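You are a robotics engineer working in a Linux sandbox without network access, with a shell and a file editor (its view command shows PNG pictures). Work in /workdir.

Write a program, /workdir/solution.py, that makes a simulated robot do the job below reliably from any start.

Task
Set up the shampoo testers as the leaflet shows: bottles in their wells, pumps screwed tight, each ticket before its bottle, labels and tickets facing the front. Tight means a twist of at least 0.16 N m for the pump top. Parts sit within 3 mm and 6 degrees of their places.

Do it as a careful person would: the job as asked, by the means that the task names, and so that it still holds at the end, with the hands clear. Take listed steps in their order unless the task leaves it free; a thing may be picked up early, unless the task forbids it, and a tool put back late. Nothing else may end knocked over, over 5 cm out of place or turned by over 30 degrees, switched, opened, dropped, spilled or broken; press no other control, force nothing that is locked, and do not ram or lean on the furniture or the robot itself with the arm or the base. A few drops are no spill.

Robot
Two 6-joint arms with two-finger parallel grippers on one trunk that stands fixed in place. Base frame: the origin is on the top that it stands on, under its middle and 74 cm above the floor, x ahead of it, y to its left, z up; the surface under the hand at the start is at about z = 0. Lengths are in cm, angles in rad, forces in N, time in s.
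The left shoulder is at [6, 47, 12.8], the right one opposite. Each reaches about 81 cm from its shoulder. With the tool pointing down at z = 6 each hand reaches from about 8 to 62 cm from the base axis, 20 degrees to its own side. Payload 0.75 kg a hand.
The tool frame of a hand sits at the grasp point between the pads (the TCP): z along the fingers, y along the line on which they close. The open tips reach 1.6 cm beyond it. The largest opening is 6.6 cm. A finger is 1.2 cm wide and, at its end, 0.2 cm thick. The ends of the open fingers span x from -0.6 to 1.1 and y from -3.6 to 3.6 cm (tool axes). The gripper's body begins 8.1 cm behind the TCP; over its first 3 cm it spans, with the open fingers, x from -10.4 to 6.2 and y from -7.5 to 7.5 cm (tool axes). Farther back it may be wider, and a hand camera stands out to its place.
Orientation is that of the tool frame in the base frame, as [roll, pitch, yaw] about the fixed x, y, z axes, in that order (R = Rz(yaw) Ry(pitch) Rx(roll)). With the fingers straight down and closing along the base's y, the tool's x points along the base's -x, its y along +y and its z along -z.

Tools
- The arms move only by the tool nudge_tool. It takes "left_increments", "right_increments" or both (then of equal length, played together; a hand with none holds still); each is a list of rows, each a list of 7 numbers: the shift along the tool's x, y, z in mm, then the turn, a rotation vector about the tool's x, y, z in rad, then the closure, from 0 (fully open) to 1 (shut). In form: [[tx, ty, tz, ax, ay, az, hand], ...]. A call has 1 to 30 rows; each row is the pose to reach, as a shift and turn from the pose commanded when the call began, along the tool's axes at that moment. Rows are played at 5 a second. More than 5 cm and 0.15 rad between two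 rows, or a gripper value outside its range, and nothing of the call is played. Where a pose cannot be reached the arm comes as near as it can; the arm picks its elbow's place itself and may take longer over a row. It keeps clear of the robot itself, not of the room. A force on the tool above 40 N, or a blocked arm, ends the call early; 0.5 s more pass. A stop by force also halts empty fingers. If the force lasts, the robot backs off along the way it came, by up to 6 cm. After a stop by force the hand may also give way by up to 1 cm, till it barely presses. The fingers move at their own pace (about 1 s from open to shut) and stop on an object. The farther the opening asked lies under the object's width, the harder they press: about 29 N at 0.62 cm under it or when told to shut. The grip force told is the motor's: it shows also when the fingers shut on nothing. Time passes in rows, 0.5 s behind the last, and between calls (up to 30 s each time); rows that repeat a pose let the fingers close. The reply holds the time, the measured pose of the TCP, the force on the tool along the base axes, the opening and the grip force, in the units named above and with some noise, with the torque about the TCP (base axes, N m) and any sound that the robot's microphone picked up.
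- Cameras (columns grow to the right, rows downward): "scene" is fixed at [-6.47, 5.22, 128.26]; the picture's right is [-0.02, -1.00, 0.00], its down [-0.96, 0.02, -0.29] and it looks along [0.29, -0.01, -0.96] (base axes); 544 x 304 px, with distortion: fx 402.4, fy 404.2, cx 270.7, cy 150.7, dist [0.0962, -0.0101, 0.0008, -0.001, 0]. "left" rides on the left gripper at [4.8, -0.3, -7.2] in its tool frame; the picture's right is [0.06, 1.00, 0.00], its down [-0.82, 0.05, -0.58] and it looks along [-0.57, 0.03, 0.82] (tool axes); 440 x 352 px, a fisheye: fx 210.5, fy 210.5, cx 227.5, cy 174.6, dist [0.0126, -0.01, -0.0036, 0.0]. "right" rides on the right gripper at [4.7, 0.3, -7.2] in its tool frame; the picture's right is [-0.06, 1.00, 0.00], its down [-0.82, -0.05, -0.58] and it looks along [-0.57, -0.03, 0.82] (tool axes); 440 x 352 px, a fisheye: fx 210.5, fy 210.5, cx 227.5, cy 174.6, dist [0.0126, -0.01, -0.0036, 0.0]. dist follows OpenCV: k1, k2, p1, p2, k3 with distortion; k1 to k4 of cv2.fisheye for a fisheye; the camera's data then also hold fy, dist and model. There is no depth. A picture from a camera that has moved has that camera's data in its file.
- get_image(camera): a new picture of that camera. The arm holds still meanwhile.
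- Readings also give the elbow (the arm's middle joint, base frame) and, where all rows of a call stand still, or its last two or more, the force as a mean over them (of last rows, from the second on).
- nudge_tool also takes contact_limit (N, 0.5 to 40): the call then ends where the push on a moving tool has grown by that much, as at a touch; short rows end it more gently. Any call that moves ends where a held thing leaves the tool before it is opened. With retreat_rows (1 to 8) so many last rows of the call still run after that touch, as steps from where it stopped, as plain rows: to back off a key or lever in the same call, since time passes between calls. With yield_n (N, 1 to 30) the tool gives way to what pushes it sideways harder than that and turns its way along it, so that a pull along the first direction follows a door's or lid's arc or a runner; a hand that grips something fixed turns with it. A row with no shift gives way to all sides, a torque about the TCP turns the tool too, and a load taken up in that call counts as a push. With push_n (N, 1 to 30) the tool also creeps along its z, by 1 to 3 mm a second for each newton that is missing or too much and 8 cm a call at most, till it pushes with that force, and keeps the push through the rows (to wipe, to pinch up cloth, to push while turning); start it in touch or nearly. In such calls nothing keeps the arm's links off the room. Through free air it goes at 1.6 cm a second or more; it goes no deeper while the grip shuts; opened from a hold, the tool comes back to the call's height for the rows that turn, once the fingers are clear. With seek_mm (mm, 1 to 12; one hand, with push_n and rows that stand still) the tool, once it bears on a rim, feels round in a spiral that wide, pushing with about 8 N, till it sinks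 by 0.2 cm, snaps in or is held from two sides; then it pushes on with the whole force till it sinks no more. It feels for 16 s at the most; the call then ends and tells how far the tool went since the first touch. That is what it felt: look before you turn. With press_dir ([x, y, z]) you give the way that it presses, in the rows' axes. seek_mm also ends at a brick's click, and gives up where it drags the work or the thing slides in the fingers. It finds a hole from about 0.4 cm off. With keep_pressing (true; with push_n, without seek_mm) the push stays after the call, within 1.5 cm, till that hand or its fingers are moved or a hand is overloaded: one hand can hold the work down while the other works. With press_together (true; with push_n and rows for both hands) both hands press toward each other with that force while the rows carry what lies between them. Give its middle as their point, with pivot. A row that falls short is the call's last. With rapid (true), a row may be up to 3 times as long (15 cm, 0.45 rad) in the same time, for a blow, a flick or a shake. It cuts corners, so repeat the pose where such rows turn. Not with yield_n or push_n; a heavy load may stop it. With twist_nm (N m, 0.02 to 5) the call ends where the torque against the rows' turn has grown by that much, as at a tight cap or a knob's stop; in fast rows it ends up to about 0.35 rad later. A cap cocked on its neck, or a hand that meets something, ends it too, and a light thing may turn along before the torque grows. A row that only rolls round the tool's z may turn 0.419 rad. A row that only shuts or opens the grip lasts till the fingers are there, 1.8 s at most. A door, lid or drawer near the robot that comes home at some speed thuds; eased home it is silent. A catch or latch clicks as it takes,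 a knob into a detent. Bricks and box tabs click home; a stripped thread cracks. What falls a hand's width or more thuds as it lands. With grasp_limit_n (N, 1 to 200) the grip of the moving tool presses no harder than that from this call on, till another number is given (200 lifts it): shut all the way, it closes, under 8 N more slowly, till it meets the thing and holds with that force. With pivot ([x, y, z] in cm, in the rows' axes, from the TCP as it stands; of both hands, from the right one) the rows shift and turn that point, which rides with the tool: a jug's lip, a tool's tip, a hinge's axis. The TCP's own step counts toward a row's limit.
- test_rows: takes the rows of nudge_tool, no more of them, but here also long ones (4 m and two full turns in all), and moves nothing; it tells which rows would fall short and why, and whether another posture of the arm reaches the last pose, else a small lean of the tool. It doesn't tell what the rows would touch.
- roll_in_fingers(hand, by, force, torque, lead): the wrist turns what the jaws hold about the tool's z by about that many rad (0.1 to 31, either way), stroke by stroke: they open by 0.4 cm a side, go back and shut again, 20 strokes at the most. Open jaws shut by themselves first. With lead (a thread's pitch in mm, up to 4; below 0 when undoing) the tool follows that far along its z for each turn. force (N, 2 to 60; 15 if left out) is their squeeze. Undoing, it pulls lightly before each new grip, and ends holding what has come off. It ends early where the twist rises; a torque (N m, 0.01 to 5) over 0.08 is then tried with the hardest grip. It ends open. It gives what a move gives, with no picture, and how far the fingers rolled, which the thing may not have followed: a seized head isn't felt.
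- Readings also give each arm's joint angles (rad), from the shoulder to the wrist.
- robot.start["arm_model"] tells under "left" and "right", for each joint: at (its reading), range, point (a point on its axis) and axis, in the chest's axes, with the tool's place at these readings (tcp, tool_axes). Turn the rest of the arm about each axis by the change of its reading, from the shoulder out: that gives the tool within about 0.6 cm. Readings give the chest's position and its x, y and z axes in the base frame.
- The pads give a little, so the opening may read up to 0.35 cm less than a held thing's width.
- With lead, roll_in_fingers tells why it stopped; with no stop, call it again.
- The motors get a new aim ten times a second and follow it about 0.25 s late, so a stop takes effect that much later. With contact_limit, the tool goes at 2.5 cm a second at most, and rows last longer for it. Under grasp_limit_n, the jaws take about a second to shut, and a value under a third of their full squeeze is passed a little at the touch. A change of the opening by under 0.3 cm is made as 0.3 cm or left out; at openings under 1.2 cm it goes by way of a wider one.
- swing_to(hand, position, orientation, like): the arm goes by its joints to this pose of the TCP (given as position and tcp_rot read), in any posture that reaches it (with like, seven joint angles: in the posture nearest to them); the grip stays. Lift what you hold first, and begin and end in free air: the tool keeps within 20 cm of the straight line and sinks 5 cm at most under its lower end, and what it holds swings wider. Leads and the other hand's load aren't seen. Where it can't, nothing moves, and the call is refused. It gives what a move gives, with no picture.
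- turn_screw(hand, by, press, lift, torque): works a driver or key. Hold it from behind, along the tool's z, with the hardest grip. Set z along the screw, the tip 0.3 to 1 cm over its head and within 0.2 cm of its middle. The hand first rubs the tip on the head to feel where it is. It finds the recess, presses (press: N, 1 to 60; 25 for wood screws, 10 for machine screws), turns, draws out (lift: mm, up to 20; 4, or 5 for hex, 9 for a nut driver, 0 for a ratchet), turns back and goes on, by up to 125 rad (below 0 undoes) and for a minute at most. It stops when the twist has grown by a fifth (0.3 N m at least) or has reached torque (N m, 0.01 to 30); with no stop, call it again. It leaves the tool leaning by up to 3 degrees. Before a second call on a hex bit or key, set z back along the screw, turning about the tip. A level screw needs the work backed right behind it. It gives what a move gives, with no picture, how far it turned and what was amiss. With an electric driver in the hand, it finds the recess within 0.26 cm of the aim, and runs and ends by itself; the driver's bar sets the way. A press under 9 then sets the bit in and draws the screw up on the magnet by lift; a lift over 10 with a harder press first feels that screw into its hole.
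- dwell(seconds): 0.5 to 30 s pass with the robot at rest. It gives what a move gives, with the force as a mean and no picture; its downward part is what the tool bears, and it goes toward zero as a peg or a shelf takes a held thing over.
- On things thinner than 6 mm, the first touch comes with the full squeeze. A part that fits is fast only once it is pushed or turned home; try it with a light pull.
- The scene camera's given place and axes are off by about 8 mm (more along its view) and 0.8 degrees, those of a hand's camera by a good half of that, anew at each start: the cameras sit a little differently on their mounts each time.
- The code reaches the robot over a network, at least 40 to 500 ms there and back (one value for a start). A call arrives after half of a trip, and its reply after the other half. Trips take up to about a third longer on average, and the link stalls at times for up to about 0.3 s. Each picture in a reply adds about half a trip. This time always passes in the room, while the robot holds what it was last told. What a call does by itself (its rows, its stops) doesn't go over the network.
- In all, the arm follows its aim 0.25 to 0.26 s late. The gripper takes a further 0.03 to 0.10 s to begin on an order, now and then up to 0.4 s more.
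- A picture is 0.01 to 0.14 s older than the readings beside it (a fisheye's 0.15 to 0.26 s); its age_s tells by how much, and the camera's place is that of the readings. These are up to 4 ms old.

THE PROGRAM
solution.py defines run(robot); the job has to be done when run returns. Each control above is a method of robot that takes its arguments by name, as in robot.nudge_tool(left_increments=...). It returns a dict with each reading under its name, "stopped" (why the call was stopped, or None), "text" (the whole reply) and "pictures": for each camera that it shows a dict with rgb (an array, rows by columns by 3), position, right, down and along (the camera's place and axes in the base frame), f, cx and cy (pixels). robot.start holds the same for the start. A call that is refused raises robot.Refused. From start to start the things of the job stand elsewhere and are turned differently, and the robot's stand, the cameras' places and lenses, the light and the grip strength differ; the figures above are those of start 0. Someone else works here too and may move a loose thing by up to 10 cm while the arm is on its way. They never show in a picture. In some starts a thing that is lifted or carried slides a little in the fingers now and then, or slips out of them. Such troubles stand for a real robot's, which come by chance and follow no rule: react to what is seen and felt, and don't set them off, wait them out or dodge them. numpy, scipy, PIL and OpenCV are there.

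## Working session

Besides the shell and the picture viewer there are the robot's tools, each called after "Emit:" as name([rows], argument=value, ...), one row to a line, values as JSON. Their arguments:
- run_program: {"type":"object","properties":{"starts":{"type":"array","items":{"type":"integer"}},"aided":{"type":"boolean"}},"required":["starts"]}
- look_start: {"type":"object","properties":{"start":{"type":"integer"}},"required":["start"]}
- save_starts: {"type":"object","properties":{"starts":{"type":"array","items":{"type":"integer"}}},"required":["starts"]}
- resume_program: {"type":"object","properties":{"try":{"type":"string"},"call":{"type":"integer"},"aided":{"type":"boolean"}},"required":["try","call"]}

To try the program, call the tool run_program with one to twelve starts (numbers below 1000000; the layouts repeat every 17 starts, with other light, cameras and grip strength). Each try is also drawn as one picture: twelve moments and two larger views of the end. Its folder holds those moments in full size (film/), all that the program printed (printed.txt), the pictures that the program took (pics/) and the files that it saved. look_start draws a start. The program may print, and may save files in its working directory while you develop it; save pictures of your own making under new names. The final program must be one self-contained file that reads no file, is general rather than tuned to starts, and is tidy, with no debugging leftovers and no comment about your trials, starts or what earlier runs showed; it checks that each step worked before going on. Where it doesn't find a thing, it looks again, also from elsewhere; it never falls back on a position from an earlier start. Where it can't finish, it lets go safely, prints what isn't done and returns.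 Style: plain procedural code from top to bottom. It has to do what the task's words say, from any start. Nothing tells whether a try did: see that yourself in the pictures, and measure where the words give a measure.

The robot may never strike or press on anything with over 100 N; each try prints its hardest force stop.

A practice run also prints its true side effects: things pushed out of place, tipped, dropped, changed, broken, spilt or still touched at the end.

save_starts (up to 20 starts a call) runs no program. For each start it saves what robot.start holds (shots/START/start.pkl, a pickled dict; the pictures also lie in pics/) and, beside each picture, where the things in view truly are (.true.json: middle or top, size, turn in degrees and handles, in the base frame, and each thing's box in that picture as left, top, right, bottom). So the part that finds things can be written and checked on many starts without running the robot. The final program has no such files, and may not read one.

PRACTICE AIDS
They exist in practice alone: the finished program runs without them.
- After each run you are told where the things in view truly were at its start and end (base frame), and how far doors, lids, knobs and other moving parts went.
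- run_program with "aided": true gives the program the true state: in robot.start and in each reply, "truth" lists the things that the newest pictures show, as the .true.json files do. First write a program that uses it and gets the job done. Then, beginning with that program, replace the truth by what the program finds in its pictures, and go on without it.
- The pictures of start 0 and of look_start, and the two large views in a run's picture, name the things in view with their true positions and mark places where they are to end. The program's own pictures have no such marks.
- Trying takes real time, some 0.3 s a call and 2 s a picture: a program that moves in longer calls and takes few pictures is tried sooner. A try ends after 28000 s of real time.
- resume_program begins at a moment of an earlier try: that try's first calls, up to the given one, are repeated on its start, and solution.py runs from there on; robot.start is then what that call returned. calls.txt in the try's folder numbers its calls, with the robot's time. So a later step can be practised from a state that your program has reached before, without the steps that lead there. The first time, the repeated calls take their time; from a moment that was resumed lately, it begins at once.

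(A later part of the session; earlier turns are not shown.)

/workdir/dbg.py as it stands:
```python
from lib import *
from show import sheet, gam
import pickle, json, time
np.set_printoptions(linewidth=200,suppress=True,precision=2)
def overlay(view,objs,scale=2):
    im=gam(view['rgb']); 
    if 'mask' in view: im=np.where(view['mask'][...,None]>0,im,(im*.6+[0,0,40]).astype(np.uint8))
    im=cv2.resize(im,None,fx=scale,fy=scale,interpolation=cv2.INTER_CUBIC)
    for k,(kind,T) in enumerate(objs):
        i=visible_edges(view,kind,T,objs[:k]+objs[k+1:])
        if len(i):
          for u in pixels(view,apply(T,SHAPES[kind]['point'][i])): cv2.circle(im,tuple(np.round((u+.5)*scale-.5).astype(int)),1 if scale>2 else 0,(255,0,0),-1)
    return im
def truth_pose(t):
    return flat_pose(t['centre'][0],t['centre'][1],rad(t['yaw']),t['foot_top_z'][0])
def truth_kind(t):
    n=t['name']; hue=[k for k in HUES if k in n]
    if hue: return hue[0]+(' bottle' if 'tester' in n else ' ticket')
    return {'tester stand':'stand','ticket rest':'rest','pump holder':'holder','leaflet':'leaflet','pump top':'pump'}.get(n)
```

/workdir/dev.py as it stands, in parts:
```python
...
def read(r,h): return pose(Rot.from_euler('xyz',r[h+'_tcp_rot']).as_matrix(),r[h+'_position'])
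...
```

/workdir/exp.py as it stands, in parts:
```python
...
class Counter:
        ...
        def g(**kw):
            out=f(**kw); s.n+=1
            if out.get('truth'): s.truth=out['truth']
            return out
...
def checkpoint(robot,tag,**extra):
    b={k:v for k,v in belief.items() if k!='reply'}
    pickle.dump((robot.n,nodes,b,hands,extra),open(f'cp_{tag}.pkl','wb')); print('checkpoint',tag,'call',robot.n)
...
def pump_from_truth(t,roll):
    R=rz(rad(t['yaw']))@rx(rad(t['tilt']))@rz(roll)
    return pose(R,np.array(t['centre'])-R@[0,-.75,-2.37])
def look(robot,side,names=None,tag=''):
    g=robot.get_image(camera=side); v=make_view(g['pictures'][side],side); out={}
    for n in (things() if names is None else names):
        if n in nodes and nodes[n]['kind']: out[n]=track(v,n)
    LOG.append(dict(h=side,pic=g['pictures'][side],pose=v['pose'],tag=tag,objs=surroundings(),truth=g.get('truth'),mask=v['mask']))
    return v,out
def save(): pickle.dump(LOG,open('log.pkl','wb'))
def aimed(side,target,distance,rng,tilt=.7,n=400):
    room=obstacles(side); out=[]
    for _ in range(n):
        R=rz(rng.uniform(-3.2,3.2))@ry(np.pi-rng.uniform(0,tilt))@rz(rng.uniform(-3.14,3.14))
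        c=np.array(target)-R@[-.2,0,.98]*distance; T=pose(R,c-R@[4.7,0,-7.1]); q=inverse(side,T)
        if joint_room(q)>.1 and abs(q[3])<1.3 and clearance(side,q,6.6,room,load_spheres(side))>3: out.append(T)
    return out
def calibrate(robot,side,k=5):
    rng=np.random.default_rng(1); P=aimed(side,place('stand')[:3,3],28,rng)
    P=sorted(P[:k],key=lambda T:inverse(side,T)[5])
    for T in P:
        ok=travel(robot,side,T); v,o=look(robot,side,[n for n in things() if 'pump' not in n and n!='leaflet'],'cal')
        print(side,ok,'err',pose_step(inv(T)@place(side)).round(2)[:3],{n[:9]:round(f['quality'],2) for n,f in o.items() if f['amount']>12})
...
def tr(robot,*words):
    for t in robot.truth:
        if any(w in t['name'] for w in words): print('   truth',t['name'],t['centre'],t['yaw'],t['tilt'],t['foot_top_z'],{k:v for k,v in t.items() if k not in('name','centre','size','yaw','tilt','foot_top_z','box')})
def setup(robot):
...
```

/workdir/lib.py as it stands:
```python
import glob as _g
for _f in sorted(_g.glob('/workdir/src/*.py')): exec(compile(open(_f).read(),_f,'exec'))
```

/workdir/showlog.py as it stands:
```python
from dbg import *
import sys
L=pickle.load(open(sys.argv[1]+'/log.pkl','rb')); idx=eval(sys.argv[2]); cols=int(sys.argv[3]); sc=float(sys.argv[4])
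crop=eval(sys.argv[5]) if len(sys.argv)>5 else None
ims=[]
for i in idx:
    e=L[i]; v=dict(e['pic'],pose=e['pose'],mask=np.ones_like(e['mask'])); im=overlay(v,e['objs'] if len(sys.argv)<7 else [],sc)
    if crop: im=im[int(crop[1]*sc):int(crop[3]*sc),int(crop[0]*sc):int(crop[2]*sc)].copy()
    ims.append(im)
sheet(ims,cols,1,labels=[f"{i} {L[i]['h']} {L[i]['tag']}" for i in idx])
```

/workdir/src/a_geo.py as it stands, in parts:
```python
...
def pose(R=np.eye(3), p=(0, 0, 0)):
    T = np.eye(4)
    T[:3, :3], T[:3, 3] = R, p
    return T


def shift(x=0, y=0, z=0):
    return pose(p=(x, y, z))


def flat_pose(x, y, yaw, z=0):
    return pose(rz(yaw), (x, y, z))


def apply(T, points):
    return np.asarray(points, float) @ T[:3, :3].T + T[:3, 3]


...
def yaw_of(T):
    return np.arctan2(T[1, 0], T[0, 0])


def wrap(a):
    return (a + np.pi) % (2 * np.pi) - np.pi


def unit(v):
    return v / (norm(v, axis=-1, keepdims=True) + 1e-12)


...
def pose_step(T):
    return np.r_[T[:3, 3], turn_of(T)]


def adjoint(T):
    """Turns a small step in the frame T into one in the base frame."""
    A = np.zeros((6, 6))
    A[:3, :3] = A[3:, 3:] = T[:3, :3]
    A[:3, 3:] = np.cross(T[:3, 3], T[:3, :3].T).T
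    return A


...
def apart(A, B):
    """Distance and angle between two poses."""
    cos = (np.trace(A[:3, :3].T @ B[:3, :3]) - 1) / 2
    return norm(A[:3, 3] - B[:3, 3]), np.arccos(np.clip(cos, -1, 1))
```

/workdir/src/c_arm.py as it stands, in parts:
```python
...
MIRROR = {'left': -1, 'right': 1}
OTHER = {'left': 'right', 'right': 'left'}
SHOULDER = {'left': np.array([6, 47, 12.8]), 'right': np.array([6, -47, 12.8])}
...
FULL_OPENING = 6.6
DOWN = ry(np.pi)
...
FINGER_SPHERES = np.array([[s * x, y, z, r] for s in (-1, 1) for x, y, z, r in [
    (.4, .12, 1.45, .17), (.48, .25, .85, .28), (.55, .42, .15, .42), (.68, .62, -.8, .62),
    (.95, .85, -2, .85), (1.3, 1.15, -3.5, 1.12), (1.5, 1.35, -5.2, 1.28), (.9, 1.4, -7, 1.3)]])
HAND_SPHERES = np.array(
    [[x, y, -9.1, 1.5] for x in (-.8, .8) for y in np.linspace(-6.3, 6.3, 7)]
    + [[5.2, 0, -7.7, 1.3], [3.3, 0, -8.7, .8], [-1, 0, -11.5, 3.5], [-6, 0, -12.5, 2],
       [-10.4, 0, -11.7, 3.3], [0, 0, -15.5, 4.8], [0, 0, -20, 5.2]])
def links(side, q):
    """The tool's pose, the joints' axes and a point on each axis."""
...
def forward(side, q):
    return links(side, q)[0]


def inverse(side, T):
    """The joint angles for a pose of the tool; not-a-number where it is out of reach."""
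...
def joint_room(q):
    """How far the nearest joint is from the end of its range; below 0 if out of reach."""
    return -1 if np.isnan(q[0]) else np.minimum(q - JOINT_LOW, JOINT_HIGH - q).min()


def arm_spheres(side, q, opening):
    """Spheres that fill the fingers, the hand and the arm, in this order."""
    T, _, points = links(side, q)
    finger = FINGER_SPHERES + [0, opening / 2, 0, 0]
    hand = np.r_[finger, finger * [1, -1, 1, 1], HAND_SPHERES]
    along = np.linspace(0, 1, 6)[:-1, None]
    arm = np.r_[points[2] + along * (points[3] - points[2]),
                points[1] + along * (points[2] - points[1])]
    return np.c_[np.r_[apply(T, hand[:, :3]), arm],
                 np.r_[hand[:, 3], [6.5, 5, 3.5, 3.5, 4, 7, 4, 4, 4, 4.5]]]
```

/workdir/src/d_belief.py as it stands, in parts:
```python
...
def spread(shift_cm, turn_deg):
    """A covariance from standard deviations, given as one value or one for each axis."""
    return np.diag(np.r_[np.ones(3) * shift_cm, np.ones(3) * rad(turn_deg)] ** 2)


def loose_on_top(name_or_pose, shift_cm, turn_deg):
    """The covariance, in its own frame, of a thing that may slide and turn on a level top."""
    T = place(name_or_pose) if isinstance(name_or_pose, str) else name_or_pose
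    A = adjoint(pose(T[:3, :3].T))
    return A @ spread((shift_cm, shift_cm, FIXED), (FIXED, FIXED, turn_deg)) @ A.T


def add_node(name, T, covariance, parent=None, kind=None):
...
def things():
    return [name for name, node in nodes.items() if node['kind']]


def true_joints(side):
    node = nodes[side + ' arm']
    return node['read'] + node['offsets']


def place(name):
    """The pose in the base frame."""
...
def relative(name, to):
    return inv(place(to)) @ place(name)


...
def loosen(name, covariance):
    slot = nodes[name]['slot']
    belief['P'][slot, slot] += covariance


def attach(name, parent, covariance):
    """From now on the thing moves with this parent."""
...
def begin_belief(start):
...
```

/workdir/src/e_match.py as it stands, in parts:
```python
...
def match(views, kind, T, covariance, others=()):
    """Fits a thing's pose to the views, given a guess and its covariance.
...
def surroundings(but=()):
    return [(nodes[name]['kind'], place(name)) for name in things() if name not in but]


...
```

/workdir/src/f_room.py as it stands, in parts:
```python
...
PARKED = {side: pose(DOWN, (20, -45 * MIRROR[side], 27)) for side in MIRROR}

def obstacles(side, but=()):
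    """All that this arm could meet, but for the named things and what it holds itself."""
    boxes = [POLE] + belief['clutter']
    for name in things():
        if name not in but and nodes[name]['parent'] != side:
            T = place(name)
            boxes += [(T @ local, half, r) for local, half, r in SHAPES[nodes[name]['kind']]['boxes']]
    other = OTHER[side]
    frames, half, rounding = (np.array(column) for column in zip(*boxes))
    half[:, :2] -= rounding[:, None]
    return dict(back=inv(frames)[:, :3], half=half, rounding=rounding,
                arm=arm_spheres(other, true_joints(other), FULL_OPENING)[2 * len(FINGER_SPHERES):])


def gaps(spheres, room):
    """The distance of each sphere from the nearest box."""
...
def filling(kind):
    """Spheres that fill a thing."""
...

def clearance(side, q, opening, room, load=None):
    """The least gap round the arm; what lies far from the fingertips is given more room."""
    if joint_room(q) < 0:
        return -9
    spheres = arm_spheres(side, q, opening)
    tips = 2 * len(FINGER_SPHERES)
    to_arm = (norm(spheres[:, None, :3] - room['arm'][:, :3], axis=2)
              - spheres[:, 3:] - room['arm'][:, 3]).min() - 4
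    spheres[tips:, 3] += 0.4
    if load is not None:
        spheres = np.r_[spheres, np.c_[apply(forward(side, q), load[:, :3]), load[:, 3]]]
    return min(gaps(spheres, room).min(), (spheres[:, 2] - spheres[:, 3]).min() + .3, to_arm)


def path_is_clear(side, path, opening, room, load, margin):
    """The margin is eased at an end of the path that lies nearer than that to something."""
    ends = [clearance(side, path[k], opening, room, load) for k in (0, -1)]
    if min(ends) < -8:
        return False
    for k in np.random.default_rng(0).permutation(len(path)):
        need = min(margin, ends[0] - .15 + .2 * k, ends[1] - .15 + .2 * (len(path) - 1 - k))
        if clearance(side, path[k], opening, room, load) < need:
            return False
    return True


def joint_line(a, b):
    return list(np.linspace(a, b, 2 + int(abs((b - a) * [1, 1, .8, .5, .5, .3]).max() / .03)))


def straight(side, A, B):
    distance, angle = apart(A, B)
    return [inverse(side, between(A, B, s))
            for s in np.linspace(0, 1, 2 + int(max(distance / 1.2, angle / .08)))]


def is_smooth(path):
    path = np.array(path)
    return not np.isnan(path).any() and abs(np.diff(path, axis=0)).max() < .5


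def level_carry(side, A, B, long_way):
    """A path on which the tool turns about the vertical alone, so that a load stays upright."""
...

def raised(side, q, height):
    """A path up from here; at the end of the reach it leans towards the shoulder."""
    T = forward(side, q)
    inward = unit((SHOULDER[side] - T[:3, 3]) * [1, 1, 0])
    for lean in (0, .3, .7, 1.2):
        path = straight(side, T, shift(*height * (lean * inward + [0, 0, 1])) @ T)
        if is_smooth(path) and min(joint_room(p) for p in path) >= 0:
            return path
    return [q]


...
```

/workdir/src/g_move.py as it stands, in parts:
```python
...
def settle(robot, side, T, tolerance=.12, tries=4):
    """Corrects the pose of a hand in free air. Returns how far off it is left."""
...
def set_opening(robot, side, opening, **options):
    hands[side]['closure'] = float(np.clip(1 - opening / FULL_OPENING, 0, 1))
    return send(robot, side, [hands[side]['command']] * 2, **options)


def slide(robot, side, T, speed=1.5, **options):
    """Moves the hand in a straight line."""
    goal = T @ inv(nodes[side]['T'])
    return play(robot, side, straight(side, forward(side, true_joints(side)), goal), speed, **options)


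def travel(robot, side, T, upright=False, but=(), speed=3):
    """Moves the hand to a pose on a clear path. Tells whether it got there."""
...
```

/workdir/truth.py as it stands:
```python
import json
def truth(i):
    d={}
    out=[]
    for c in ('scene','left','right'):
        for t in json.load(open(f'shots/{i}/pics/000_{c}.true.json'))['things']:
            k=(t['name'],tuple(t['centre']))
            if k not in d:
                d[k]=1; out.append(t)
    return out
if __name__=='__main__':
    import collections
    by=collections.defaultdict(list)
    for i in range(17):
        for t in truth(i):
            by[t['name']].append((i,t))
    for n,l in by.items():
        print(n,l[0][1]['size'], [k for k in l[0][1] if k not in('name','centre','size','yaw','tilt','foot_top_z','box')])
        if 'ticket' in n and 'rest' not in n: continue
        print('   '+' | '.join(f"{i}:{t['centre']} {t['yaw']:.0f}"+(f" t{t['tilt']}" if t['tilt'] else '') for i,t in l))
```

```bash
cd /workdir && python - <<'E'
s=open('src/f_room.py').read()
old=s[s.index("def clearance("):s.index("def joint_line(")]
new='''def clearance(side, q, opening, room, load=None):
    """The least gap round the arm. Fingertips and load may come close to the top."""
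    if joint_room(q) < 0:
        return -9
    spheres = arm_spheres(side, q, opening)
    tips = 2 * len(FINGER_SPHERES)
    spheres[tips:, 3] += 0.4
    low = spheres[:, 2] - spheres[:, 3]
    least = min(5 * low[:tips].min(), low[tips:].min(),
                (norm(spheres[tips:, None, :3] - room['arm'][:, :3], axis=2)
                 - spheres[tips:, 3:] - room['arm'][:, 3]).min() - 4)
    if load is not None:
        load = np.c_[apply(forward(side, q), load[:, :3]), load[:, 3]]
        least = min(least, (load[:, 2] - load[:, 3]).min() + 1)
        spheres = np.r_[spheres, load]
    return min(gaps(spheres, room).min(), least)


def path_is_clear(side, path, opening, room, load, margin):
    """The margin is eased at an end of the path that lies nearer than that to something."""
    if min(joint_room(q) for q in path) < 0:
        return False
    ends = [clearance(side, path[k], opening, room, load) for k in (0, -1)]
    lowest = min(forward(side, path[k])[2, 3] for k in (0, -1)) - .5
    for k in np.random.default_rng(0).permutation(len(path)):
        need = min(margin, ends[0] - .15 + .12 * k, ends[1] - .15 + .12 * (len(path) - 1 - k))
        if (clearance(side, path[k], opening, room, load) < need
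                or forward(side, path[k])[2, 3] < min(lowest, 15)):
            return False
    return True


'''
s=s.replace(old,new)
old=s[s.index("def raised("):]
new='''def ways_out(side, q, upright):
    """Paths that lead away from a posture: up, up and towards the shoulder, or back and up."""
    T = forward(side, q)
    inward = unit((SHOULDER[side] - T[:3, 3]) * [1, 1, 0])
    paths = [[q]]
    for back, height in ((0, 4), (0, 9), (7, 0), (7, 7), (0, 15), (0, 21)):
        if back and T[2, 2] < -.97:
            continue
        corner = T @ shift(z=-back)
        for lean in (0, .3, .7, 1.2):
            path = straight(side, T, corner)[:-1] if back else []
            path += straight(side, corner, shift(*height * (lean * inward + [0, 0, 1])) @ corner)
            if is_smooth(path) and min(joint_room(p) for p in path) >= 0:
                paths.append(path)
                break
    return paths


def find_path(side, a, b, opening, room, load=None, upright=False, margin=1.5):
    """A clear path between two postures, or None."""
    def crossings(p, q):
        if upright:
            return [level_carry(side, forward(side, p), forward(side, q), way) for way in (0, 1)]
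        high = np.r_[(p[0] + q[0]) / 2, -.1, 1.45, 0, 1.5, (p[5] + q[5]) / 2]
        return [joint_line(p, q), joint_line(p, high) + joint_line(high, q)[1:]]

    pairs = [(up, down[::-1]) for up in ways_out(side, a, upright)
             for down in ways_out(side, b, upright)]
    for up, down in sorted(pairs, key=lambda pair: len(pair[0]) + len(pair[1])):
        for across in crossings(up[-1], down[0]):
            path = up[:-1] + across + down[1:]
            if is_smooth(path) and path_is_clear(side, path, opening, room, load, margin):
                return path
    return None
'''
s=s.replace(old,new).replace("def ways_out(side, q, upright)","def ways_out(side, q)").replace("ways_out(side, a, upright)","ways_out(side, a)").replace("ways_out(side, b, upright)","ways_out(side, b)")
s=s.replace('''    other = OTHER[side]
    frames, half, rounding = (np.array(column) for column in zip(*boxes))
    half[:, :2] -= rounding[:, None]
    return dict(back=inv(frames)[:, :3], half=half, rounding=rounding,
                arm=arm_spheres(other, true_joints(other), FULL_OPENING)[2 * len(FINGER_SPHERES):])
''','''    other = OTHER[side]
    arm = arm_spheres(other, inverse(other, PARKED[other]), FULL_OPENING)
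    return dict(room_of(boxes), arm=arm[-14:])
''').replace('''def obstacles(side, but=()):''','''def room_of(boxes):
    frames, half, rounding = (np.array(column) for column in zip(*boxes))
    half[:, :2] -= rounding[:, None]
    return dict(back=inv(frames)[:, :3], half=half, rounding=rounding)


def obstacles(side, but=()):''')
open('src/f_room.py','w').write(s)
E
cat > src/h_plan.py <<'E'


# ---------------------------------------------------------------- planning a move of a thing
# A grasp is the tool's pose in the thing's frame. The ease of a step runs from 0 (impossible)
# to 1 (ample room for the arm and its joints).

APPROACH = 5.5
LIFT = {'bottle': 3.6, 'ticket': 2.8, 'pump': 2}
ENTRY = {'bottle': 3.6, 'ticket': 2.5, 'pump': 9.8}


def family(name):
    return next(word for word in LIFT if word in name)


def make_grasp(T, width, opening, cost, final=True):
    return dict(T=T, width=width, opening=opening, cost=cost, final=final)


def pump_roll(T):
    """The turn about a pump's axis that brings its x on top."""
    return np.arctan2(T[2, 1], T[2, 0])


def grasps_of(name):
    T, out = place(name), []
    if family(name) == 'bottle':
        for quarter in range(4):
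            for tilt in (0, -15, 15, -30, 30, -45, 45, -60, 60):
                G = pose(rz(quarter * np.pi / 2) @ ry(rad(tilt)) @ DOWN, (0, 0, 7.2))
                out += [make_grasp(G, 4.32, opening, (tilt / 60) ** 2 + 6.2 - opening)
                        for opening in (6.2, 5.5)]
    elif family(name) == 'ticket':
        for half in (0, np.pi):
            for tilt in (0, -12, 12, -25, 25, -40, 40):
                G = pose(rz(half) @ ry(rad(tilt)) @ DOWN, (0, 0, TICKET_TOP - 1.1))
                out.append(make_grasp(G @ shift(z=-1.3), .3, 1.7, (tilt / 45) ** 2))
    else:
        for flip in (0, np.pi):
            for tilt in range(40, 141, 10):
                for lean in (0, -12, 12):
                    G = pose(rz(pump_roll(T) + rad(lean)) @ ry(rad(tilt)) @ DOWN @ rz(flip),
                             (0, 0, .8)) @ shift(z=-1 if lean else -.55)
                    cost = ((tilt - 65) / 60) ** 2 + abs(lean) / 15 + .2 * (flip == 0)
                    out.append(make_grasp(G, 3.1, 4.1 if lean else 4.6, cost, tilt <= 90))
                for lean in (0, -25, 25, -45, 45):
                    for z, width in ((-1.2, .9), (-4, .4), (-6.5, .4)):
                        G = pose(rz(pump_roll(T) + rad(lean)) @ ry(rad(tilt)) @ DOWN @ rz(flip),
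                                 (0, 0, z)) @ shift(z=-1)
                        cost = 1 + ((tilt - 90) / 70) ** 2 + abs(lean) / 60 - z / 8
                        out.append(make_grasp(G, width, width + 1.3, cost, False))
    own = room_of(SHAPES[nodes[name]['kind']]['boxes'])
    return sorted((g for g in out if gaps(hand_spheres(g['T'], g['opening']), own).min() > .1),
                  key=lambda g: g['cost'])


def ease(side, poses, opening, room, load=None):
    postures, least = [], 1
    for T in poses:
        postures.append(inverse(side, T))
        least = min(least, (joint_room(postures[-1]) - .03) / .15)
        if least <= 0:
            return 0
    if abs(np.diff(postures, axis=0)).max(initial=0) > 1.2:
        return 0
    for q in postures:
        least = min(least, clearance(side, q, opening, room, load) - .1)
        if least <= 0:
            return 0
    return least


def ease_at(side, name, grasp, T, height, room, free_room):
    """The ease of reaching a thing at T with open fingers and of moving it above there."""
    at = T @ grasp['T']
    least = ease(side, [at @ shift(z=-back) for back in (0, 1.8, 3.6, APPROACH)], grasp['opening'],
                 room)
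    if least:
        load = filling(nodes[name]['kind'])
        load[:, :3] = apply(inv(grasp['T']), load[:, :3])
        least = min(least, ease(side, [shift(z=height * s) @ at for s in (.5, 1)], grasp['width'],
                                room))
        lifted = np.c_[apply(shift(z=height) @ at, load[:, :3]), load[:, 3]]
        least *= gaps(lifted, free_room).min() > .1
    return least


def resting_places(name, room):
    """Poses in which a thing can be put down for a while, the roomier ones first."""
    T = place(name)
    if family(name) == 'ticket':
        slots = [place('rest') @ shift(k * REST_PITCH, 0, REST_FLOOR) for k in (-1, 0, 1)]
        taken = [place(other)[:3, 3] for other in things() if 'ticket' in other and other != name]
        return [S @ pose(rz(half)) for S in slots for half in (0, np.pi)
                if all(norm(p - S[:3, 3]) > 4 for p in taken)]
    lying = np.eye(4)
    if family(name) == 'pump':
        roll = pump_roll(T)
        nozzle = np.clip(wrap(roll + np.pi / 2), -1.8, 1.8)
        lying = pose(ry(-np.pi / 2) @ rz(np.pi / 2 - nozzle), (0, 0, COLLAR_RADIUS))
    spheres, found = filling(nodes[name]['kind']), []
    for x in range(12, 50, 3):
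        for y in range(-36, 40, 3):
            for yaw in rad(np.arange(0, 360, 30)):
                X = flat_pose(x, y, yaw) @ lying
                gap = gaps(np.c_[apply(X, spheres[:, :3]), spheres[:, 3]], room).min()
                if gap > 2.5:
                    found.append((norm(X[:2, 3] - T[:2, 3]) / 15 - min(gap, 6) / 2, X))
    return [X for _, X in sorted(found, key=lambda entry: entry[0])]


def can_carry(side, name, grasp, start, end, room):
    load = filling(nodes[name]['kind'])
    load[:, :3] = apply(inv(grasp['T']), load[:, :3])
    a, b = (inverse(side, T @ grasp['T']) for T in (start, end))
    upright = family(name) == 'bottle' and start[2, 2] > .9
    return find_path(side, a, b, grasp['width'], room, load, upright) is not None


def plan_move(name, goals, banned=()):
    """The next move of a thing: to one of the goals if possible, else to a resting place.

    Returns the arm, the grasp, the thing's next pose and whether that is a goal; or None."""
    T, kind, grasps = place(name), family(name), grasps_of(name)
    rooms = {side: obstacles(side, [name]) for side in MIRROR}
    start = shift(z=LIFT[kind]) @ T

    def scored(side, grasp, X, height):
        value = ease_at(side, name, grasp, X, height, rooms[side], rooms[side])
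        return 2 * (1 - value) ** 2 if value else None

    picks, ends, direct = [], [], []
    for side in MIRROR:
        for grasp in grasps:
            pick = scored(side, grasp, T, LIFT[kind])
            if pick is not None:
                picks.append((grasp['cost'] + pick, side, grasp))
            if grasp['final']:
                costs = [(scored(side, grasp, X, ENTRY[kind]), k) for k, X in enumerate(goals)]
                costs = sorted((grasp['cost'] + cost, k) for cost, k in costs if cost is not None)
                if costs:
                    ends.append((costs[0][0], side, grasp))
                if pick is not None:
                    direct += [(pick + cost, side, grasp, goals[k]) for cost, k in costs[:3]]
    picks, ends, direct = (sorted(entries, key=lambda entry: entry[0])
                           for entries in (picks, ends, direct))
    best = None
    for cost, side, grasp, X in direct[:12]:
        if can_carry(side, name, grasp, start, shift(z=ENTRY[kind]) @ X, rooms[side]):
            best = dict(cost=cost, side=side, grasp=grasp, to=X, final=True)
            break
    if best and best['cost'] < 1.6 or not picks:
        return best
    detours = []
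    for X in resting_places(name, rooms['left']):
        first = next(((cost + put, side, grasp) for cost, side, grasp in picks[:10]
                      for put in [scored(side, grasp, X, LIFT[kind])] if put is not None), None)
        second = first and next((cost + pick for cost, side, grasp in ends[:24]
                                 for pick in [scored(side, grasp, X, LIFT[kind])]
                                 if pick is not None), 5)
        if first:
            detours.append((1 + first[0] + second, first[1], first[2], X))
            if sum(entry[0] < picks[0][0] + 4 for entry in detours) >= 25:
                break
    for cost, side, grasp, X in sorted(detours, key=lambda entry: entry[0])[:12]:
        if best and best['cost'] < cost:
            break
        if can_carry(side, name, grasp, start, shift(z=LIFT[kind]) @ X, rooms[side]):
            return dict(cost=cost, side=side, grasp=grasp, to=X, final=False)
    return best
E
python - <<'E'
s=open('/workdir/src/c_arm.py').read()
old=s[s.index("def arm_spheres("):]
new='''def hand_spheres(T, opening):
    """Spheres that fill the fingers and the rest of the hand, in this order."""
    finger = FINGER_SPHERES + [0, opening / 2, 0, 0]
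    hand = np.concatenate([finger, finger * [1, -1, 1, 1], HAND_SPHERES])
    hand[:, :3] = apply(T, hand[:, :3])
    return hand


def arm_spheres(side, q, opening):
    T, _, points = links(side, q)
    along = np.arange(5)[:, None] / 5
    arm = np.concatenate([points[k] + along * (points[k + 1] - points[k]) for k in (2, 1)])
    radii = [6.5, 5, 3.5, 3.5, 4, 7, 4, 4, 4, 4.5]
    return np.concatenate([hand_spheres(T, opening), np.column_stack([arm, radii])])
'''
open('/workdir/src/c_arm.py','w').write(s.replace(old,new))
E
cat > t10.py <<'E'
from exp import *
from truth import truth
import sys
def load(st,sign=1):
    s=pickle.load(open(f'shots/{st}/start.pkl','rb')); begin_belief(s); k=0
    for t in truth(st):
        kind=truth_kind(t)
        if kind=='pump':
            best=None
            for roll in np.arange(0,3.15,.02):
                P=pump_from_truth(t,sign*roll); h=abs(P[2,:3])@[1.55,2.3,5.75]
                e=abs(2*h-(t['foot_top_z'][1]-t['foot_top_z'][0]))+abs(apply(P,[0,0,.9])[2]-1.7)*.7
                if best is None or e<best[0]: best=(e,P)
            add_node(f'pump {k}',best[1],spread(.3,3),None,'pump'); k+=1
        elif kind: add_node(kind,truth_pose(t),loose_on_top(truth_pose(t),.2,1),None,kind)
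        else: belief['clutter'].append((flat_pose(*t['centre'][:2],rad(t['yaw']),t['centre'][2]),np.array(t['size'])/2,0))
def desc(p):
    if p is None: return 'NONE'
    G=p['grasp']['T']; return f"{p['side'][0]}{np.degrees(np.arccos(-G[2,2])):.0f}/w{p['grasp']['width']:.1f}/c{p['cost']:.1f}"+('' if p['final'] else f"->({p['to'][0,3]:.0f},{p['to'][1,3]:.0f})")
def do(name,goals):
    out=[]; t=time.time()
    for _ in range(3):
        p=plan_move(name,goals); out.append(desc(p))
        if p is None: break
        nodes[name]['T']=p['to']
        if p['final']: break
    return f"{name[:6]}:"+' '.join(out)+f' {time.time()-t:.0f}s'
if __name__=='__main__':
  for st in eval(sys.argv[1]):
    load(st); S=place('stand'); X={h:(k-1)*9.5 for k,h in enumerate(HUES)}
    order=sorted(HUES,key=lambda h:apply(S,[X[h],0,0])[1])
    print(st,'B',' | '.join(do(h+' bottle',[S@shift(X[h],WELL_Y,WELL_FLOOR)]) for h in order))
    pumps=sorted([n for n in things() if 'pump' in n],key=lambda n:place(n)[1,3])
    print('   P',' | '.join(do(n,[S@shift(X[h],WELL_Y,11)@pose(rz(a)) for a in rad(np.arange(0,360,20))]) for n,h in zip(pumps,order)))
    print('   T',' | '.join(do(h+' ticket',[S@shift(X[h],SLOT_Y,SLOT_FLOOR)]) for h in order),flush=True)
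E
(timeout 550 python t10.py "range(0,17,2)" > tmp/p0.txt 2>&1 &) ; timeout 550 python t10.py "range(1,17,2)" > tmp/p1.txt 2>&1; sleep 20; cat tmp/p0.txt tmp/p1.txt
```

```text
0 B almond:l45/w4.3/c0.6 0s | olive :l15/w4.3/c0.1 0s | fig bo:l0/w4.3/c0.0 0s
   P pump 2:r90/w0.9/c3.4->(15,-24) r70/w3.1/c0.6 1s | pump 1:r70/w3.1/c0.7 1s | pump 0:l70/w3.1/c0.7 1s
   T almond:r25/w0.3/c0.4 0s | olive :l25/w0.3/c1.6 0s | fig ti:l25/w0.3/c0.4 0s
2 B almond:l15/w4.3/c0.1 0s | olive :l15/w4.3/c0.1 0s | fig bo:l0/w4.3/c0.0 0s
   P pump 0:r70/w3.1/c0.7 1s | pump 2:r110/w0.4/c4.2->(48,-18) r70/w3.1/c0.6 2s | pump 1:l70/w3.1/c0.7 1s
   T almond:l25/w0.3/c1.1 0s | olive :r25/w0.3/c0.4 0s | fig ti:l25/w0.3/c0.4 0s
4 B almond:l15/w4.3/c0.1 0s | olive :l0/w4.3/c0.0 0s | fig bo:l0/w4.3/c0.0 0s
   P pump 0:r110/w0.4/c3.9->(42,-36) r80/w3.1/c1.3 2s | pump 1:r70/w3.1/c0.9 1s | pump 2:l70/w3.1/c0.7 1s
Traceback (most recent call last):
  File "/workdir/t10.py", line 35, in <module>
    print('   T',' | '.join(do(h+' ticket',[S@shift(X[h],SLOT_Y,SLOT_FLOOR)]) for h in order),flush=True)
                 ~~~~~~~~~~^^^^^^^^^^^^^^^^^^^^^^^^^^^^^^^^^^^^^^^^^^^^^^^^^^^^^^^^^^^^^^^^^^
  File "/workdir/t10.py", line 35, in <genexpr>
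    print('   T',' | '.join(do(h+' ticket',[S@shift(X[h],SLOT_Y,SLOT_FLOOR)]) for h in order),flush=True)
                            ~~^^^^^^^^^^^^^^^^^^^^^^^^^^^^^^^^^^^^^^^^^^^^^^^
  File "/workdir/t10.py", line 23, in do
    p=plan_move(name,goals); out.append(desc(p))
  File "/workdir/src/h_plan.py", line 155, in plan_move
    for X in resting_places(name, rooms['left']):
             ~~~~~~~~~~~~~~^^^^^^^^^^^^^^^^^^^^^
  File "/workdir/src/h_plan.py", line 92, in resting_places
    slots = [place('rest') @ shift(k * REST_PITCH, 0, REST_FLOOR) for k in (-1, 0, 1)]
             ~~~~~^^^^^^^^
  File "/workdir/src/d_belief.py", line 53, in place
    node = nodes[name]
           ~~~~~^^^^^^
KeyError: 'rest'
1 B fig bo:l15/w4.3/c0.1 0s | olive :l0/w4.3/c0.0 0s | almond:l0/w4.3/c0.0 0s
   P pump 0:r70/w3.1/c0.7 1s | pump 1:r90/w3.1/c2.7 1s | pump 2:l60/w3.1/c1.1 2s
   T fig ti:l25/w0.3/c0.4 0s | olive :r0/w0.3/c2.2->(24,6) r25/w0.3/c1.2 0s | almond:l40/w0.3/c0.8 0s
3 B almond:l15/w4.3/c0.1 0s | olive :l0/w4.3/c0.0 0s | fig bo:l0/w4.3/c0.0 0s
   P pump 2:r70/w3.1/c3.1->(15,-33) r70/w3.1/c0.7 4s | pump 0:r70/w3.1/c1.4 1s | pump 1:l110/w0.9/c2.9->(42,9) l80/w3.1/c0.7 1s
   T almond:r25/w0.3/c0.4 0s | olive :l25/w0.3/c0.4 0s | fig ti:r25/w0.3/c0.4 0s
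5 B almond:l15/w4.3/c0.1 0s | olive :l0/w4.3/c0.0 0s | fig bo:l0/w4.3/c0.0 0s
   P pump 2:r80/w3.1/c0.7 1s | pump 0:NONE 5s | pump 1:l70/w3.1/c0.7 1s
   T almond:r25/w0.3/c0.4 0s | olive :l0/w0.3/c0.0 0s | fig ti:l25/w0.3/c0.4 0s
7 B almond:l0/w4.3/c0.0 0s | olive :l0/w4.3/c0.0 0s | fig bo:l0/w4.3/c0.0 0s
   P pump 1:r70/w3.1/c2.9 1s | pump 0:r60/w3.1/c4.0->(27,-18) r80/w3.1/c1.9 7s | pump 2:l80/w3.1/c0.9 1s
   T almond:l25/w0.3/c0.4 0s | olive :l25/w0.3/c0.4 0s | fig ti:l40/w0.3/c0.8 0s
9 B almond:l0/w4.3/c0.0 0s | olive :l0/w4.3/c0.0 0s | fig bo:l0/w4.3/c0.0 0s
   P pump 2:r70/w3.1/c0.9 1s | pump 0:l110/w0.4/c3.7->(24,-3) l80/w3.1/c0.7 1s | pump 1:l70/w3.1/c1.4 1s
   T almond:l25/w0.3/c0.4 0s | olive :l25/w0.3/c0.4 0s | fig ti:l25/w0.3/c0.4 0s
11 B almond:l0/w4.3/c0.0 0s | olive :l0/w4.3/c0.0 0s | fig bo:l0/w4.3/c0.0 0s
   P pump 0:r70/w3.1/c1.4 1s | pump 1:r90/w3.1/c2.1 1s | pump 2:r90/w0.4/c4.1->(12,-9) l70/w3.1/c1.2 2s
   T almond:l0/w0.3/c6.0->(23,24) l0/w0.3/c6.0->(23,24) l0/w0.3/c6.0->(23,24) 0s | olive :l0/w0.3/c6.0->(18,10) l0/w0.3/c6.0->(18,10) l0/w0.3/c6.0->(18,10) 0s | fig ti:l25/w0.3/c0.4 0s
13 B almond:l0/w4.3/c0.0 0s | olive :l0/w4.3/c0.0 0s | fig bo:l0/w4.3/c0.0 0s
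   P pump 1:r90/w3.1/c2.4 1s | pump 0:r90/w0.4/c4.4->(15,-15) l70/w3.1/c0.6 2s | pump 2:r120/w0.9/c3.6->(48,-30) r70/w3.1/c1.2 1s
   T almond:r25/w0.3/c0.4 0s | olive :l0/w0.3/c6.0->(20,17) l0/w0.3/c6.0->(20,17) l0/w0.3/c6.0->(20,17) 0s | fig ti:l40/w0.3/c0.8 0s
15 B almond:l30/w4.3/c0.2 0s | olive :l0/w4.3/c0.0 0s | fig bo:l0/w4.3/c0.0 0s
   P pump 1:r60/w3.1/c3.0->(42,-36) r70/w3.1/c0.6 5s | pump 2:r50/w3.1/c1.4 2s | pump 0:r70/w0.4/c4.3->(42,-9) r60/w3.1/c1.0 2s
   T almond:r25/w0.3/c0.4 0s | olive :l25/w0.3/c2.3 0s | fig ti:l40/w0.3/c0.8 0s
```

```bash
cd /workdir && cat > exp2.py <<'E'
from exp import *
def grasp_at(name,g):
    T=place(name)
    if 'pump' in name: T=T@pose(rz(pump_roll(T)-g['roll']))
    return T@g['T']
def pick(robot,name,p):
    s,g=p['side'],p['grasp']; g['roll']=pump_roll(place(name))
    if apart(place(OTHER[s]),PARKED[OTHER[s]])[0]>2: travel(robot,OTHER[s],PARKED[OTHER[s]])
    set_opening(robot,s,g['opening'])
    ok=travel(robot,s,grasp_at(name,g)@shift(z=-APPROACH)); assert ok
    for back in (APPROACH,2.5):
        v,o=look(robot,s,[name],'pre'); print(name,'pre q',round(o[name]['quality'],2),end=' ')
        if back==APPROACH: slide(robot,s,grasp_at(name,g)@shift(z=-2.8)); settle(robot,s,grasp_at(name,g)@shift(z=-2.6),.15,2)
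    slide(robot,s,grasp_at(name,g),1); e=settle(robot,s,grasp_at(name,g),.17,2)
    set_opening(robot,s,0,grasp_limit_n=20); print('err',round(e,2),'open',belief['reply'][s+'_opening'])
    A=adjoint(inv(relative(name,s))); attach(name,s,A@spread((.15,.15,.15),(2,4,2))@A.T)
    slide(robot,s,shift(z=LIFT[family(name)])@place(s)); before=nodes[name]['T']; v,o=look(robot,s,[name],'lifted'); print('   in hand',round(o[name]['quality'],2),pose_step(nodes[name]['T']@inv(before)))
def tool_for(name,p,X,z=0):
    if 'pump' in name: X=X@pose(rz(yaw_of(p['grasp']['T']@nodes[name]['T'])))
    return shift(z=z)@X@inv(nodes[name]['T'])
def bring(robot,name,p,target):
    s=p['side']; h=ENTRY[family(name)]; local=inv(place(target))@p['to']; goal=lambda: place(target)@local
    ok=travel(robot,s,tool_for(name,p,goal(),h),upright='bottle' in name); assert ok
    for k in range(2):
        v,o=look(robot,s,[name,'stand']+[target]*(target!='stand'),'over'); print('   over',[round(float(f['quality']),2) for f in o.values()],end='')
        print(round(settle(robot,s,tool_for(name,p,goal(),h-.3*(k+1)),.08),2),end='')
    print(); return goal
def lower(robot,name,p,goal,heights):
    s=p['side']
    for z in heights:
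        slide(robot,s,tool_for(name,p,goal(),z),.8); d=place(name)[:3,3]-goal()[:3,3]; st(robot,s,f'z {z}'); print('      ',d)
        if d[2]>z+.3: break
def release(robot,name,p,target):
    s=p['side']; set_opening(robot,s,p['grasp']['opening']); attach(name,target,spread(.15,2))
    slide(robot,s,place(s)@shift(z=-APPROACH)); v,o=look(robot,s,[name,'stand'],'after'); print('   after',round(o[name]['quality'],2),pose_step(relative(name,target)))
def study_pump(robot,s,name):
    rng=np.random.default_rng(2); loosen(name,spread(.4,3)); V=[]
    for T in aimed(s,place(name)[:3,3],20,rng,.5)[:3]:
        travel(robot,s,T); v,o=look(robot,s,[name],'pump'); V.append(v)
    fits=[match(V,'pump',place(name)@pose(rz(r)),spread(.05,(.5,.5,12)),surroundings([name])) for r in np.arange(-3,3.2,.4)]
    f=max(fits,key=lambda f:f['quality']); print(name,[round(float(f['quality']),2) for f in fits],f['T'][:3,3],f['T'][2,:3]); nodes[name].update(T=f['T'],kind='pump'); loosen(name,spread(.01,(.1,.1,5)))
E
cat > solution.py <<'E'
import sys; sys.path.insert(0,'/workdir')
from exp2 import *
def run(robot):
    robot=Counter(robot); setup(robot)
    for side in ('right','left'):
        calibrate(robot,side)
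        if side=='right': study_pump(robot,side,'pump 1'); travel(robot,side,PARKED[side])
    name='almond bottle'; p=plan_move(name,[place('stand')@shift(9.5,WELL_Y,WELL_FLOOR)])
    pick(robot,name,p); goal=bring(robot,name,p,'stand'); lower(robot,name,p,goal,(2,.3,-.3)); release(robot,name,p,'stand'); tr(robot,'almond tester','stand')
    travel(robot,'left',PARKED['left']); checkpoint(robot,'bottle')
    name='pump 1'; p=plan_move(name,[place('almond bottle')@shift(z=9.7)@pose(rz(a)) for a in rad(np.arange(0,360,20))]); print(p['side'],p['cost'],p['final'])
    pick(robot,name,p); goal=bring(robot,name,p,'almond bottle'); tr(robot,'pump top'); checkpoint(robot,'over',p=p)
    lower(robot,name,p,goal,(6,3,1.5)); look(robot,p['side'],[],'1.5'); lower(robot,name,p,goal,(1,.6,.2,-.2,-.6)); look(robot,p['side'],[],'in'); tr(robot,'pump top')
    release(robot,name,p,'almond bottle'); tr(robot,'pump top')
    checkpoint(robot,'dropped'); save()
E
```

```text
(no output)
```

Emit:
run_program(starts=[0], aided=true)

```text
start 0: the program ran to its end; ended at 185 s after 92 calls; force stops 0; side effects: none; picture: runs/013_start0/film.png
truly, at the start (base frame, cm): tester stand middle [40.1, -0.7, 1.7], turned -93.0 degrees; wild fig tester middle [33.3, 19.0, 5.3], turned -68.0 degrees; wild fig ticket middle [28.6, 0.0, 3.1], turned -93.0 degrees; olive leaf tester middle [46.2, 30.6, 5.3], turned -146.0 degrees; olive leaf ticket middle [28.2, -7.5, 3.1], turned -93.0 degrees; almond tester middle [23.0, 23.1, 5.3], turned 61.0 degrees; almond ticket middle [29.1, 7.4, 3.1], turned -93.0 degrees; pump top middle [23.0, 3.6, 1.3], turned -50.0 degrees; pump top middle [22.6, -19.7, 1.3], turned -175.0 degrees; pump top middle [29.2, -15.6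, 0.8], turned 51.0 degrees; ticket rest middle [28.6, 0.0, 1.1], turned -93.0 degrees; pump holder middle [39.7, -24.2, 4.9], turned -93.0 degrees; leaflet middle [61.2, 10.6, 13.3], turned -92.0 degrees; lane divider middle [36.5, 42.0, 5.9], turned 0.0 degrees; divider rest middle [36.5, 42.0, 1.5], turned 0.0 degrees
truly, at the end (base frame, cm): tester stand middle [40.1, -0.7, 1.7], turned -93.0 degrees; wild fig tester middle [33.3, 19.0, 5.3], turned -68.0 degrees; wild fig ticket middle [28.6, 0.0, 3.1], turned -93.0 degrees; olive leaf tester middle [46.2, 30.6, 5.3], turned -146.0 degrees; olive leaf ticket middle [28.2, -7.5, 3.1], turned -93.0 degrees; almond tester middle [41.5, -10.2, 6.1], turned -93.0 degrees; almond ticket middle [29.1, 7.4, 3.1], turned -93.0 degrees; pump top middle [23.0, 3.6, 1.3], turned -50.0 degrees; pump top middle [41.9, -9.6, 8.8], turned 147.0 degrees; pump top middle [29.2, -15.6, 0.8], turned 51.0 degrees; ticket rest middle [28.6, 0.0, 1.1], turned -93.0 degrees; pump holder middle [39.7, -24.2, 4.9], turned -93.0 degrees; new bud box middle [28.0, 53.2, 3.8], turned 86.0 degrees; lane divider middle [36.5, 42.0, 5.9], turned 0.0 degrees; new bud box middle [36.8, 53.2, 3.8], turned -93.0 degrees; divider rest middle [36.5, 42.0, 1.5], turned 0.0 degrees
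oat64(0.51), 'olive bot': np.float64(0.81), 'olive tic': np.float64(0.4), 'almond bo': np.float64(0.76), 'almond ti': np.float64(0.03)}
almond bottle pre q 0.85 almond bottle pre q 0.8 err 0.11 open 4.36
   in hand 0.74 [ 0.06 -0.03 -0.04 -0.01 -0.01 -0.  ]
   over [0.61, 0.67]0.07   over [0.63, 0.64]0.2
z 2        t126 p [ 41.35 -10.41   9.91] F [ 2.6 -2.3  0.2] M [ 0.13 -0.03  0.01] open 4.36 g 19.3  []
       [ 0.04 -0.05  1.89]
z 0.3      t127 p [ 41.33 -10.41   8.51] F [ 0.   1.  -0.7] M [ 0.03  0.05 -0.03] open 4.36 g 19.2  []
       [ 0.01 -0.05  0.5 ]
z -0.3     t129 p [ 41.38 -10.45   8.13] F [ 1.  -0.2  2.2] M [ 0.09 -0.02  0.04] open 4.36 g 19.9  []
       [ 0.08 -0.12  0.12]
   after 0.88 [ 9.43  1.78  0.88 -0.    0.01  0.  ]
   truth tester stand [40.1, -0.7, 1.7] -93.0 0 [0.0, 3.4] {}
   truth almond tester [41.4, -10.3, 6.1] -93.0 0 [0.8, 11.3] {}
checkpoint bottle call 62
right 1.7957630278176198 True
pump 1 pre q 0.86 pump 1 pre q 0.78 err 0.04 open 2.95
   in hand 0.66 [ 0.09  0.03 -0.13 -0.   -0.   -0.  ]
   over [0.32, 0.0, 0.0]0.09   over [0.3, 0.0, 0.0]0.08
   truth pump top [23.0, 3.6, 1.3] -50.0 90 [-1.1, 3.6] {}
   truth pump top [42.1, -9.8, 17.3] 148.0 1 [11.5, 23.1] {}
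   truth pump top [29.2, -15.6, 0.8] 51.0 80 [-2.8, 4.4] {}
checkpoint over call 81
z 6        t173 p [ 41.   -10.35  17.56] F [-0.1  1.5  0.8] M [-0.06 -0.01 -0.12] open 2.95 g 17.2  []
       [-0.04  0.16  6.09]
z 3        t175 p [ 41.   -10.49  14.5 ] F [0.6 0.  2. ] M [-0.05  0.01 -0.08] open 2.95 g 17.1  []
       [-0.04  0.02  3.03]
z 1.5      t176 p [ 40.99 -10.57  12.97] F [-0.3 -0.7  1. ] M [0.02 0.1  0.02] open 2.95 g 16.8  []
       [-0.05 -0.08  1.51]
z 1        t178 p [ 40.99 -10.56  12.41] F [-0.8 -0.7  0.5] M [-0.03  0.03 -0.07] open 2.95 g 17.1  []
       [-0.05 -0.06  0.95]
z 0.6      t179 p [ 41.07 -10.42  12.18] F [-1.6 -4.6  2.5] M [0.   0.09 0.05] open 2.95 g 17.3  []
       [0.02 0.08 0.72]
z 0.2      t181 p [ 41.1  -10.35  12.14] F [-1.7 -1.7  6. ] M [-0.06  0.05  0.  ] open 2.93 g 16.9  []
       [0.06 0.15 0.67]
   truth pump top [23.0, 3.6, 1.3] -50.0 90 [-1.1, 3.6] {}
   truth pump top [42.1, -9.7, 8.8] 148.0 2 [3.0, 14.7] {}
   truth pump top [29.2, -15.6, 0.8] 51.0 80 [-2.8, 4.4] {}
   after 0.38 [-0.14  0.09 10.38  0.01  0.01 -2.05]
   truth pump top [23.0, 3.6, 1.3] -50.0 90 [-1.1, 3.6] {}
   truth pump top [41.9, -9.6, 8.8] 147.0 7 [2.9, 14.7] {}
   truth pump top [29.2, -15.6, 0.8] 51.0 80 [-2.8, 4.4] {}
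checkpoint dropped call 92
```

```bash
cd /workdir && tail -n +11 runs/013_start0/printed.txt | cut -c1-200 | head -50
```

```text
left True err [ 0.07  0.16 -0.03] {'stand': np.float64(0.94), 'fig bottl': np.float64(0.7), 'fig ticke': np.float64(0.51), 'olive bot': np.float64(0.81), 'olive tic': np.float64(0.4), 'almond bo': np.
almond bottle pre q 0.85 almond bottle pre q 0.8 err 0.11 open 4.36
   in hand 0.74 [ 0.06 -0.03 -0.04 -0.01 -0.01 -0.  ]
   over [0.61, 0.67]0.07   over [0.63, 0.64]0.2
z 2        t126 p [ 41.35 -10.41   9.91] F [ 2.6 -2.3  0.2] M [ 0.13 -0.03  0.01] open 4.36 g 19.3  []
       [ 0.04 -0.05  1.89]
z 0.3      t127 p [ 41.33 -10.41   8.51] F [ 0.   1.  -0.7] M [ 0.03  0.05 -0.03] open 4.36 g 19.2  []
       [ 0.01 -0.05  0.5 ]
z -0.3     t129 p [ 41.38 -10.45   8.13] F [ 1.  -0.2  2.2] M [ 0.09 -0.02  0.04] open 4.36 g 19.9  []
       [ 0.08 -0.12  0.12]
   after 0.88 [ 9.43  1.78  0.88 -0.    0.01  0.  ]
   truth tester stand [40.1, -0.7, 1.7] -93.0 0 [0.0, 3.4] {}
   truth almond tester [41.4, -10.3, 6.1] -93.0 0 [0.8, 11.3] {}
checkpoint bottle call 62
right 1.7957630278176198 True
pump 1 pre q 0.86 pump 1 pre q 0.78 err 0.04 open 2.95
   in hand 0.66 [ 0.09  0.03 -0.13 -0.   -0.   -0.  ]
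   over [0.32, 0.0, 0.0]0.09   over [0.3, 0.0, 0.0]0.08
   truth pump top [23.0, 3.6, 1.3] -50.0 90 [-1.1, 3.6] {}
   truth pump top [42.1, -9.8, 17.3] 148.0 1 [11.5, 23.1] {}
   truth pump top [29.2, -15.6, 0.8] 51.0 80 [-2.8, 4.4] {}
checkpoint over call 81
z 6        t173 p [ 41.   -10.35  17.56] F [-0.1  1.5  0.8] M [-0.06 -0.01 -0.12] open 2.95 g 17.2  []
       [-0.04  0.16  6.09]
z 3        t175 p [ 41.   -10.49  14.5 ] F [0.6 0.  2. ] M [-0.05  0.01 -0.08] open 2.95 g 17.1  []
       [-0.04  0.02  3.03]
z 1.5      t176 p [ 40.99 -10.57  12.97] F [-0.3 -0.7  1. ] M [0.02 0.1  0.02] open 2.95 g 16.8  []
       [-0.05 -0.08  1.51]
z 1        t178 p [ 40.99 -10.56  12.41] F [-0.8 -0.7  0.5] M [-0.03  0.03 -0.07] open 2.95 g 17.1  []
       [-0.05 -0.06  0.95]
z 0.6      t179 p [ 41.07 -10.42  12.18] F [-1.6 -4.6  2.5] M [0.   0.09 0.05] open 2.95 g 17.3  []
       [0.02 0.08 0.72]
z 0.2      t181 p [ 41.1  -10.35  12.14] F [-1.7 -1.7  6. ] M [-0.06  0.05  0.  ] open 2.93 g 16.9  []
       [0.06 0.15 0.67]
   truth pump top [23.0, 3.6, 1.3] -50.0 90 [-1.1, 3.6] {}
   truth pump top [42.1, -9.7, 8.8] 148.0 2 [3.0, 14.7] {}
   truth pump top [29.2, -15.6, 0.8] 51.0 80 [-2.8, 4.4] {}
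   after 0.38 [-0.14  0.09 10.38  0.01  0.01 -2.05]
   truth pump top [23.0, 3.6, 1.3] -50.0 90 [-1.1, 3.6] {}
   truth pump top [41.9, -9.6, 8.8] 147.0 7 [2.9, 14.7] {}
   truth pump top [29.2, -15.6, 0.8] 51.0 80 [-2.8, 4.4] {}
checkpoint dropped call 92
```

```bash
cd /workdir && python showlog.py runs/013_start0 "[-9,-7,-6,-5,-3,-1]" 3 1.2
```

```text
(no output)
```

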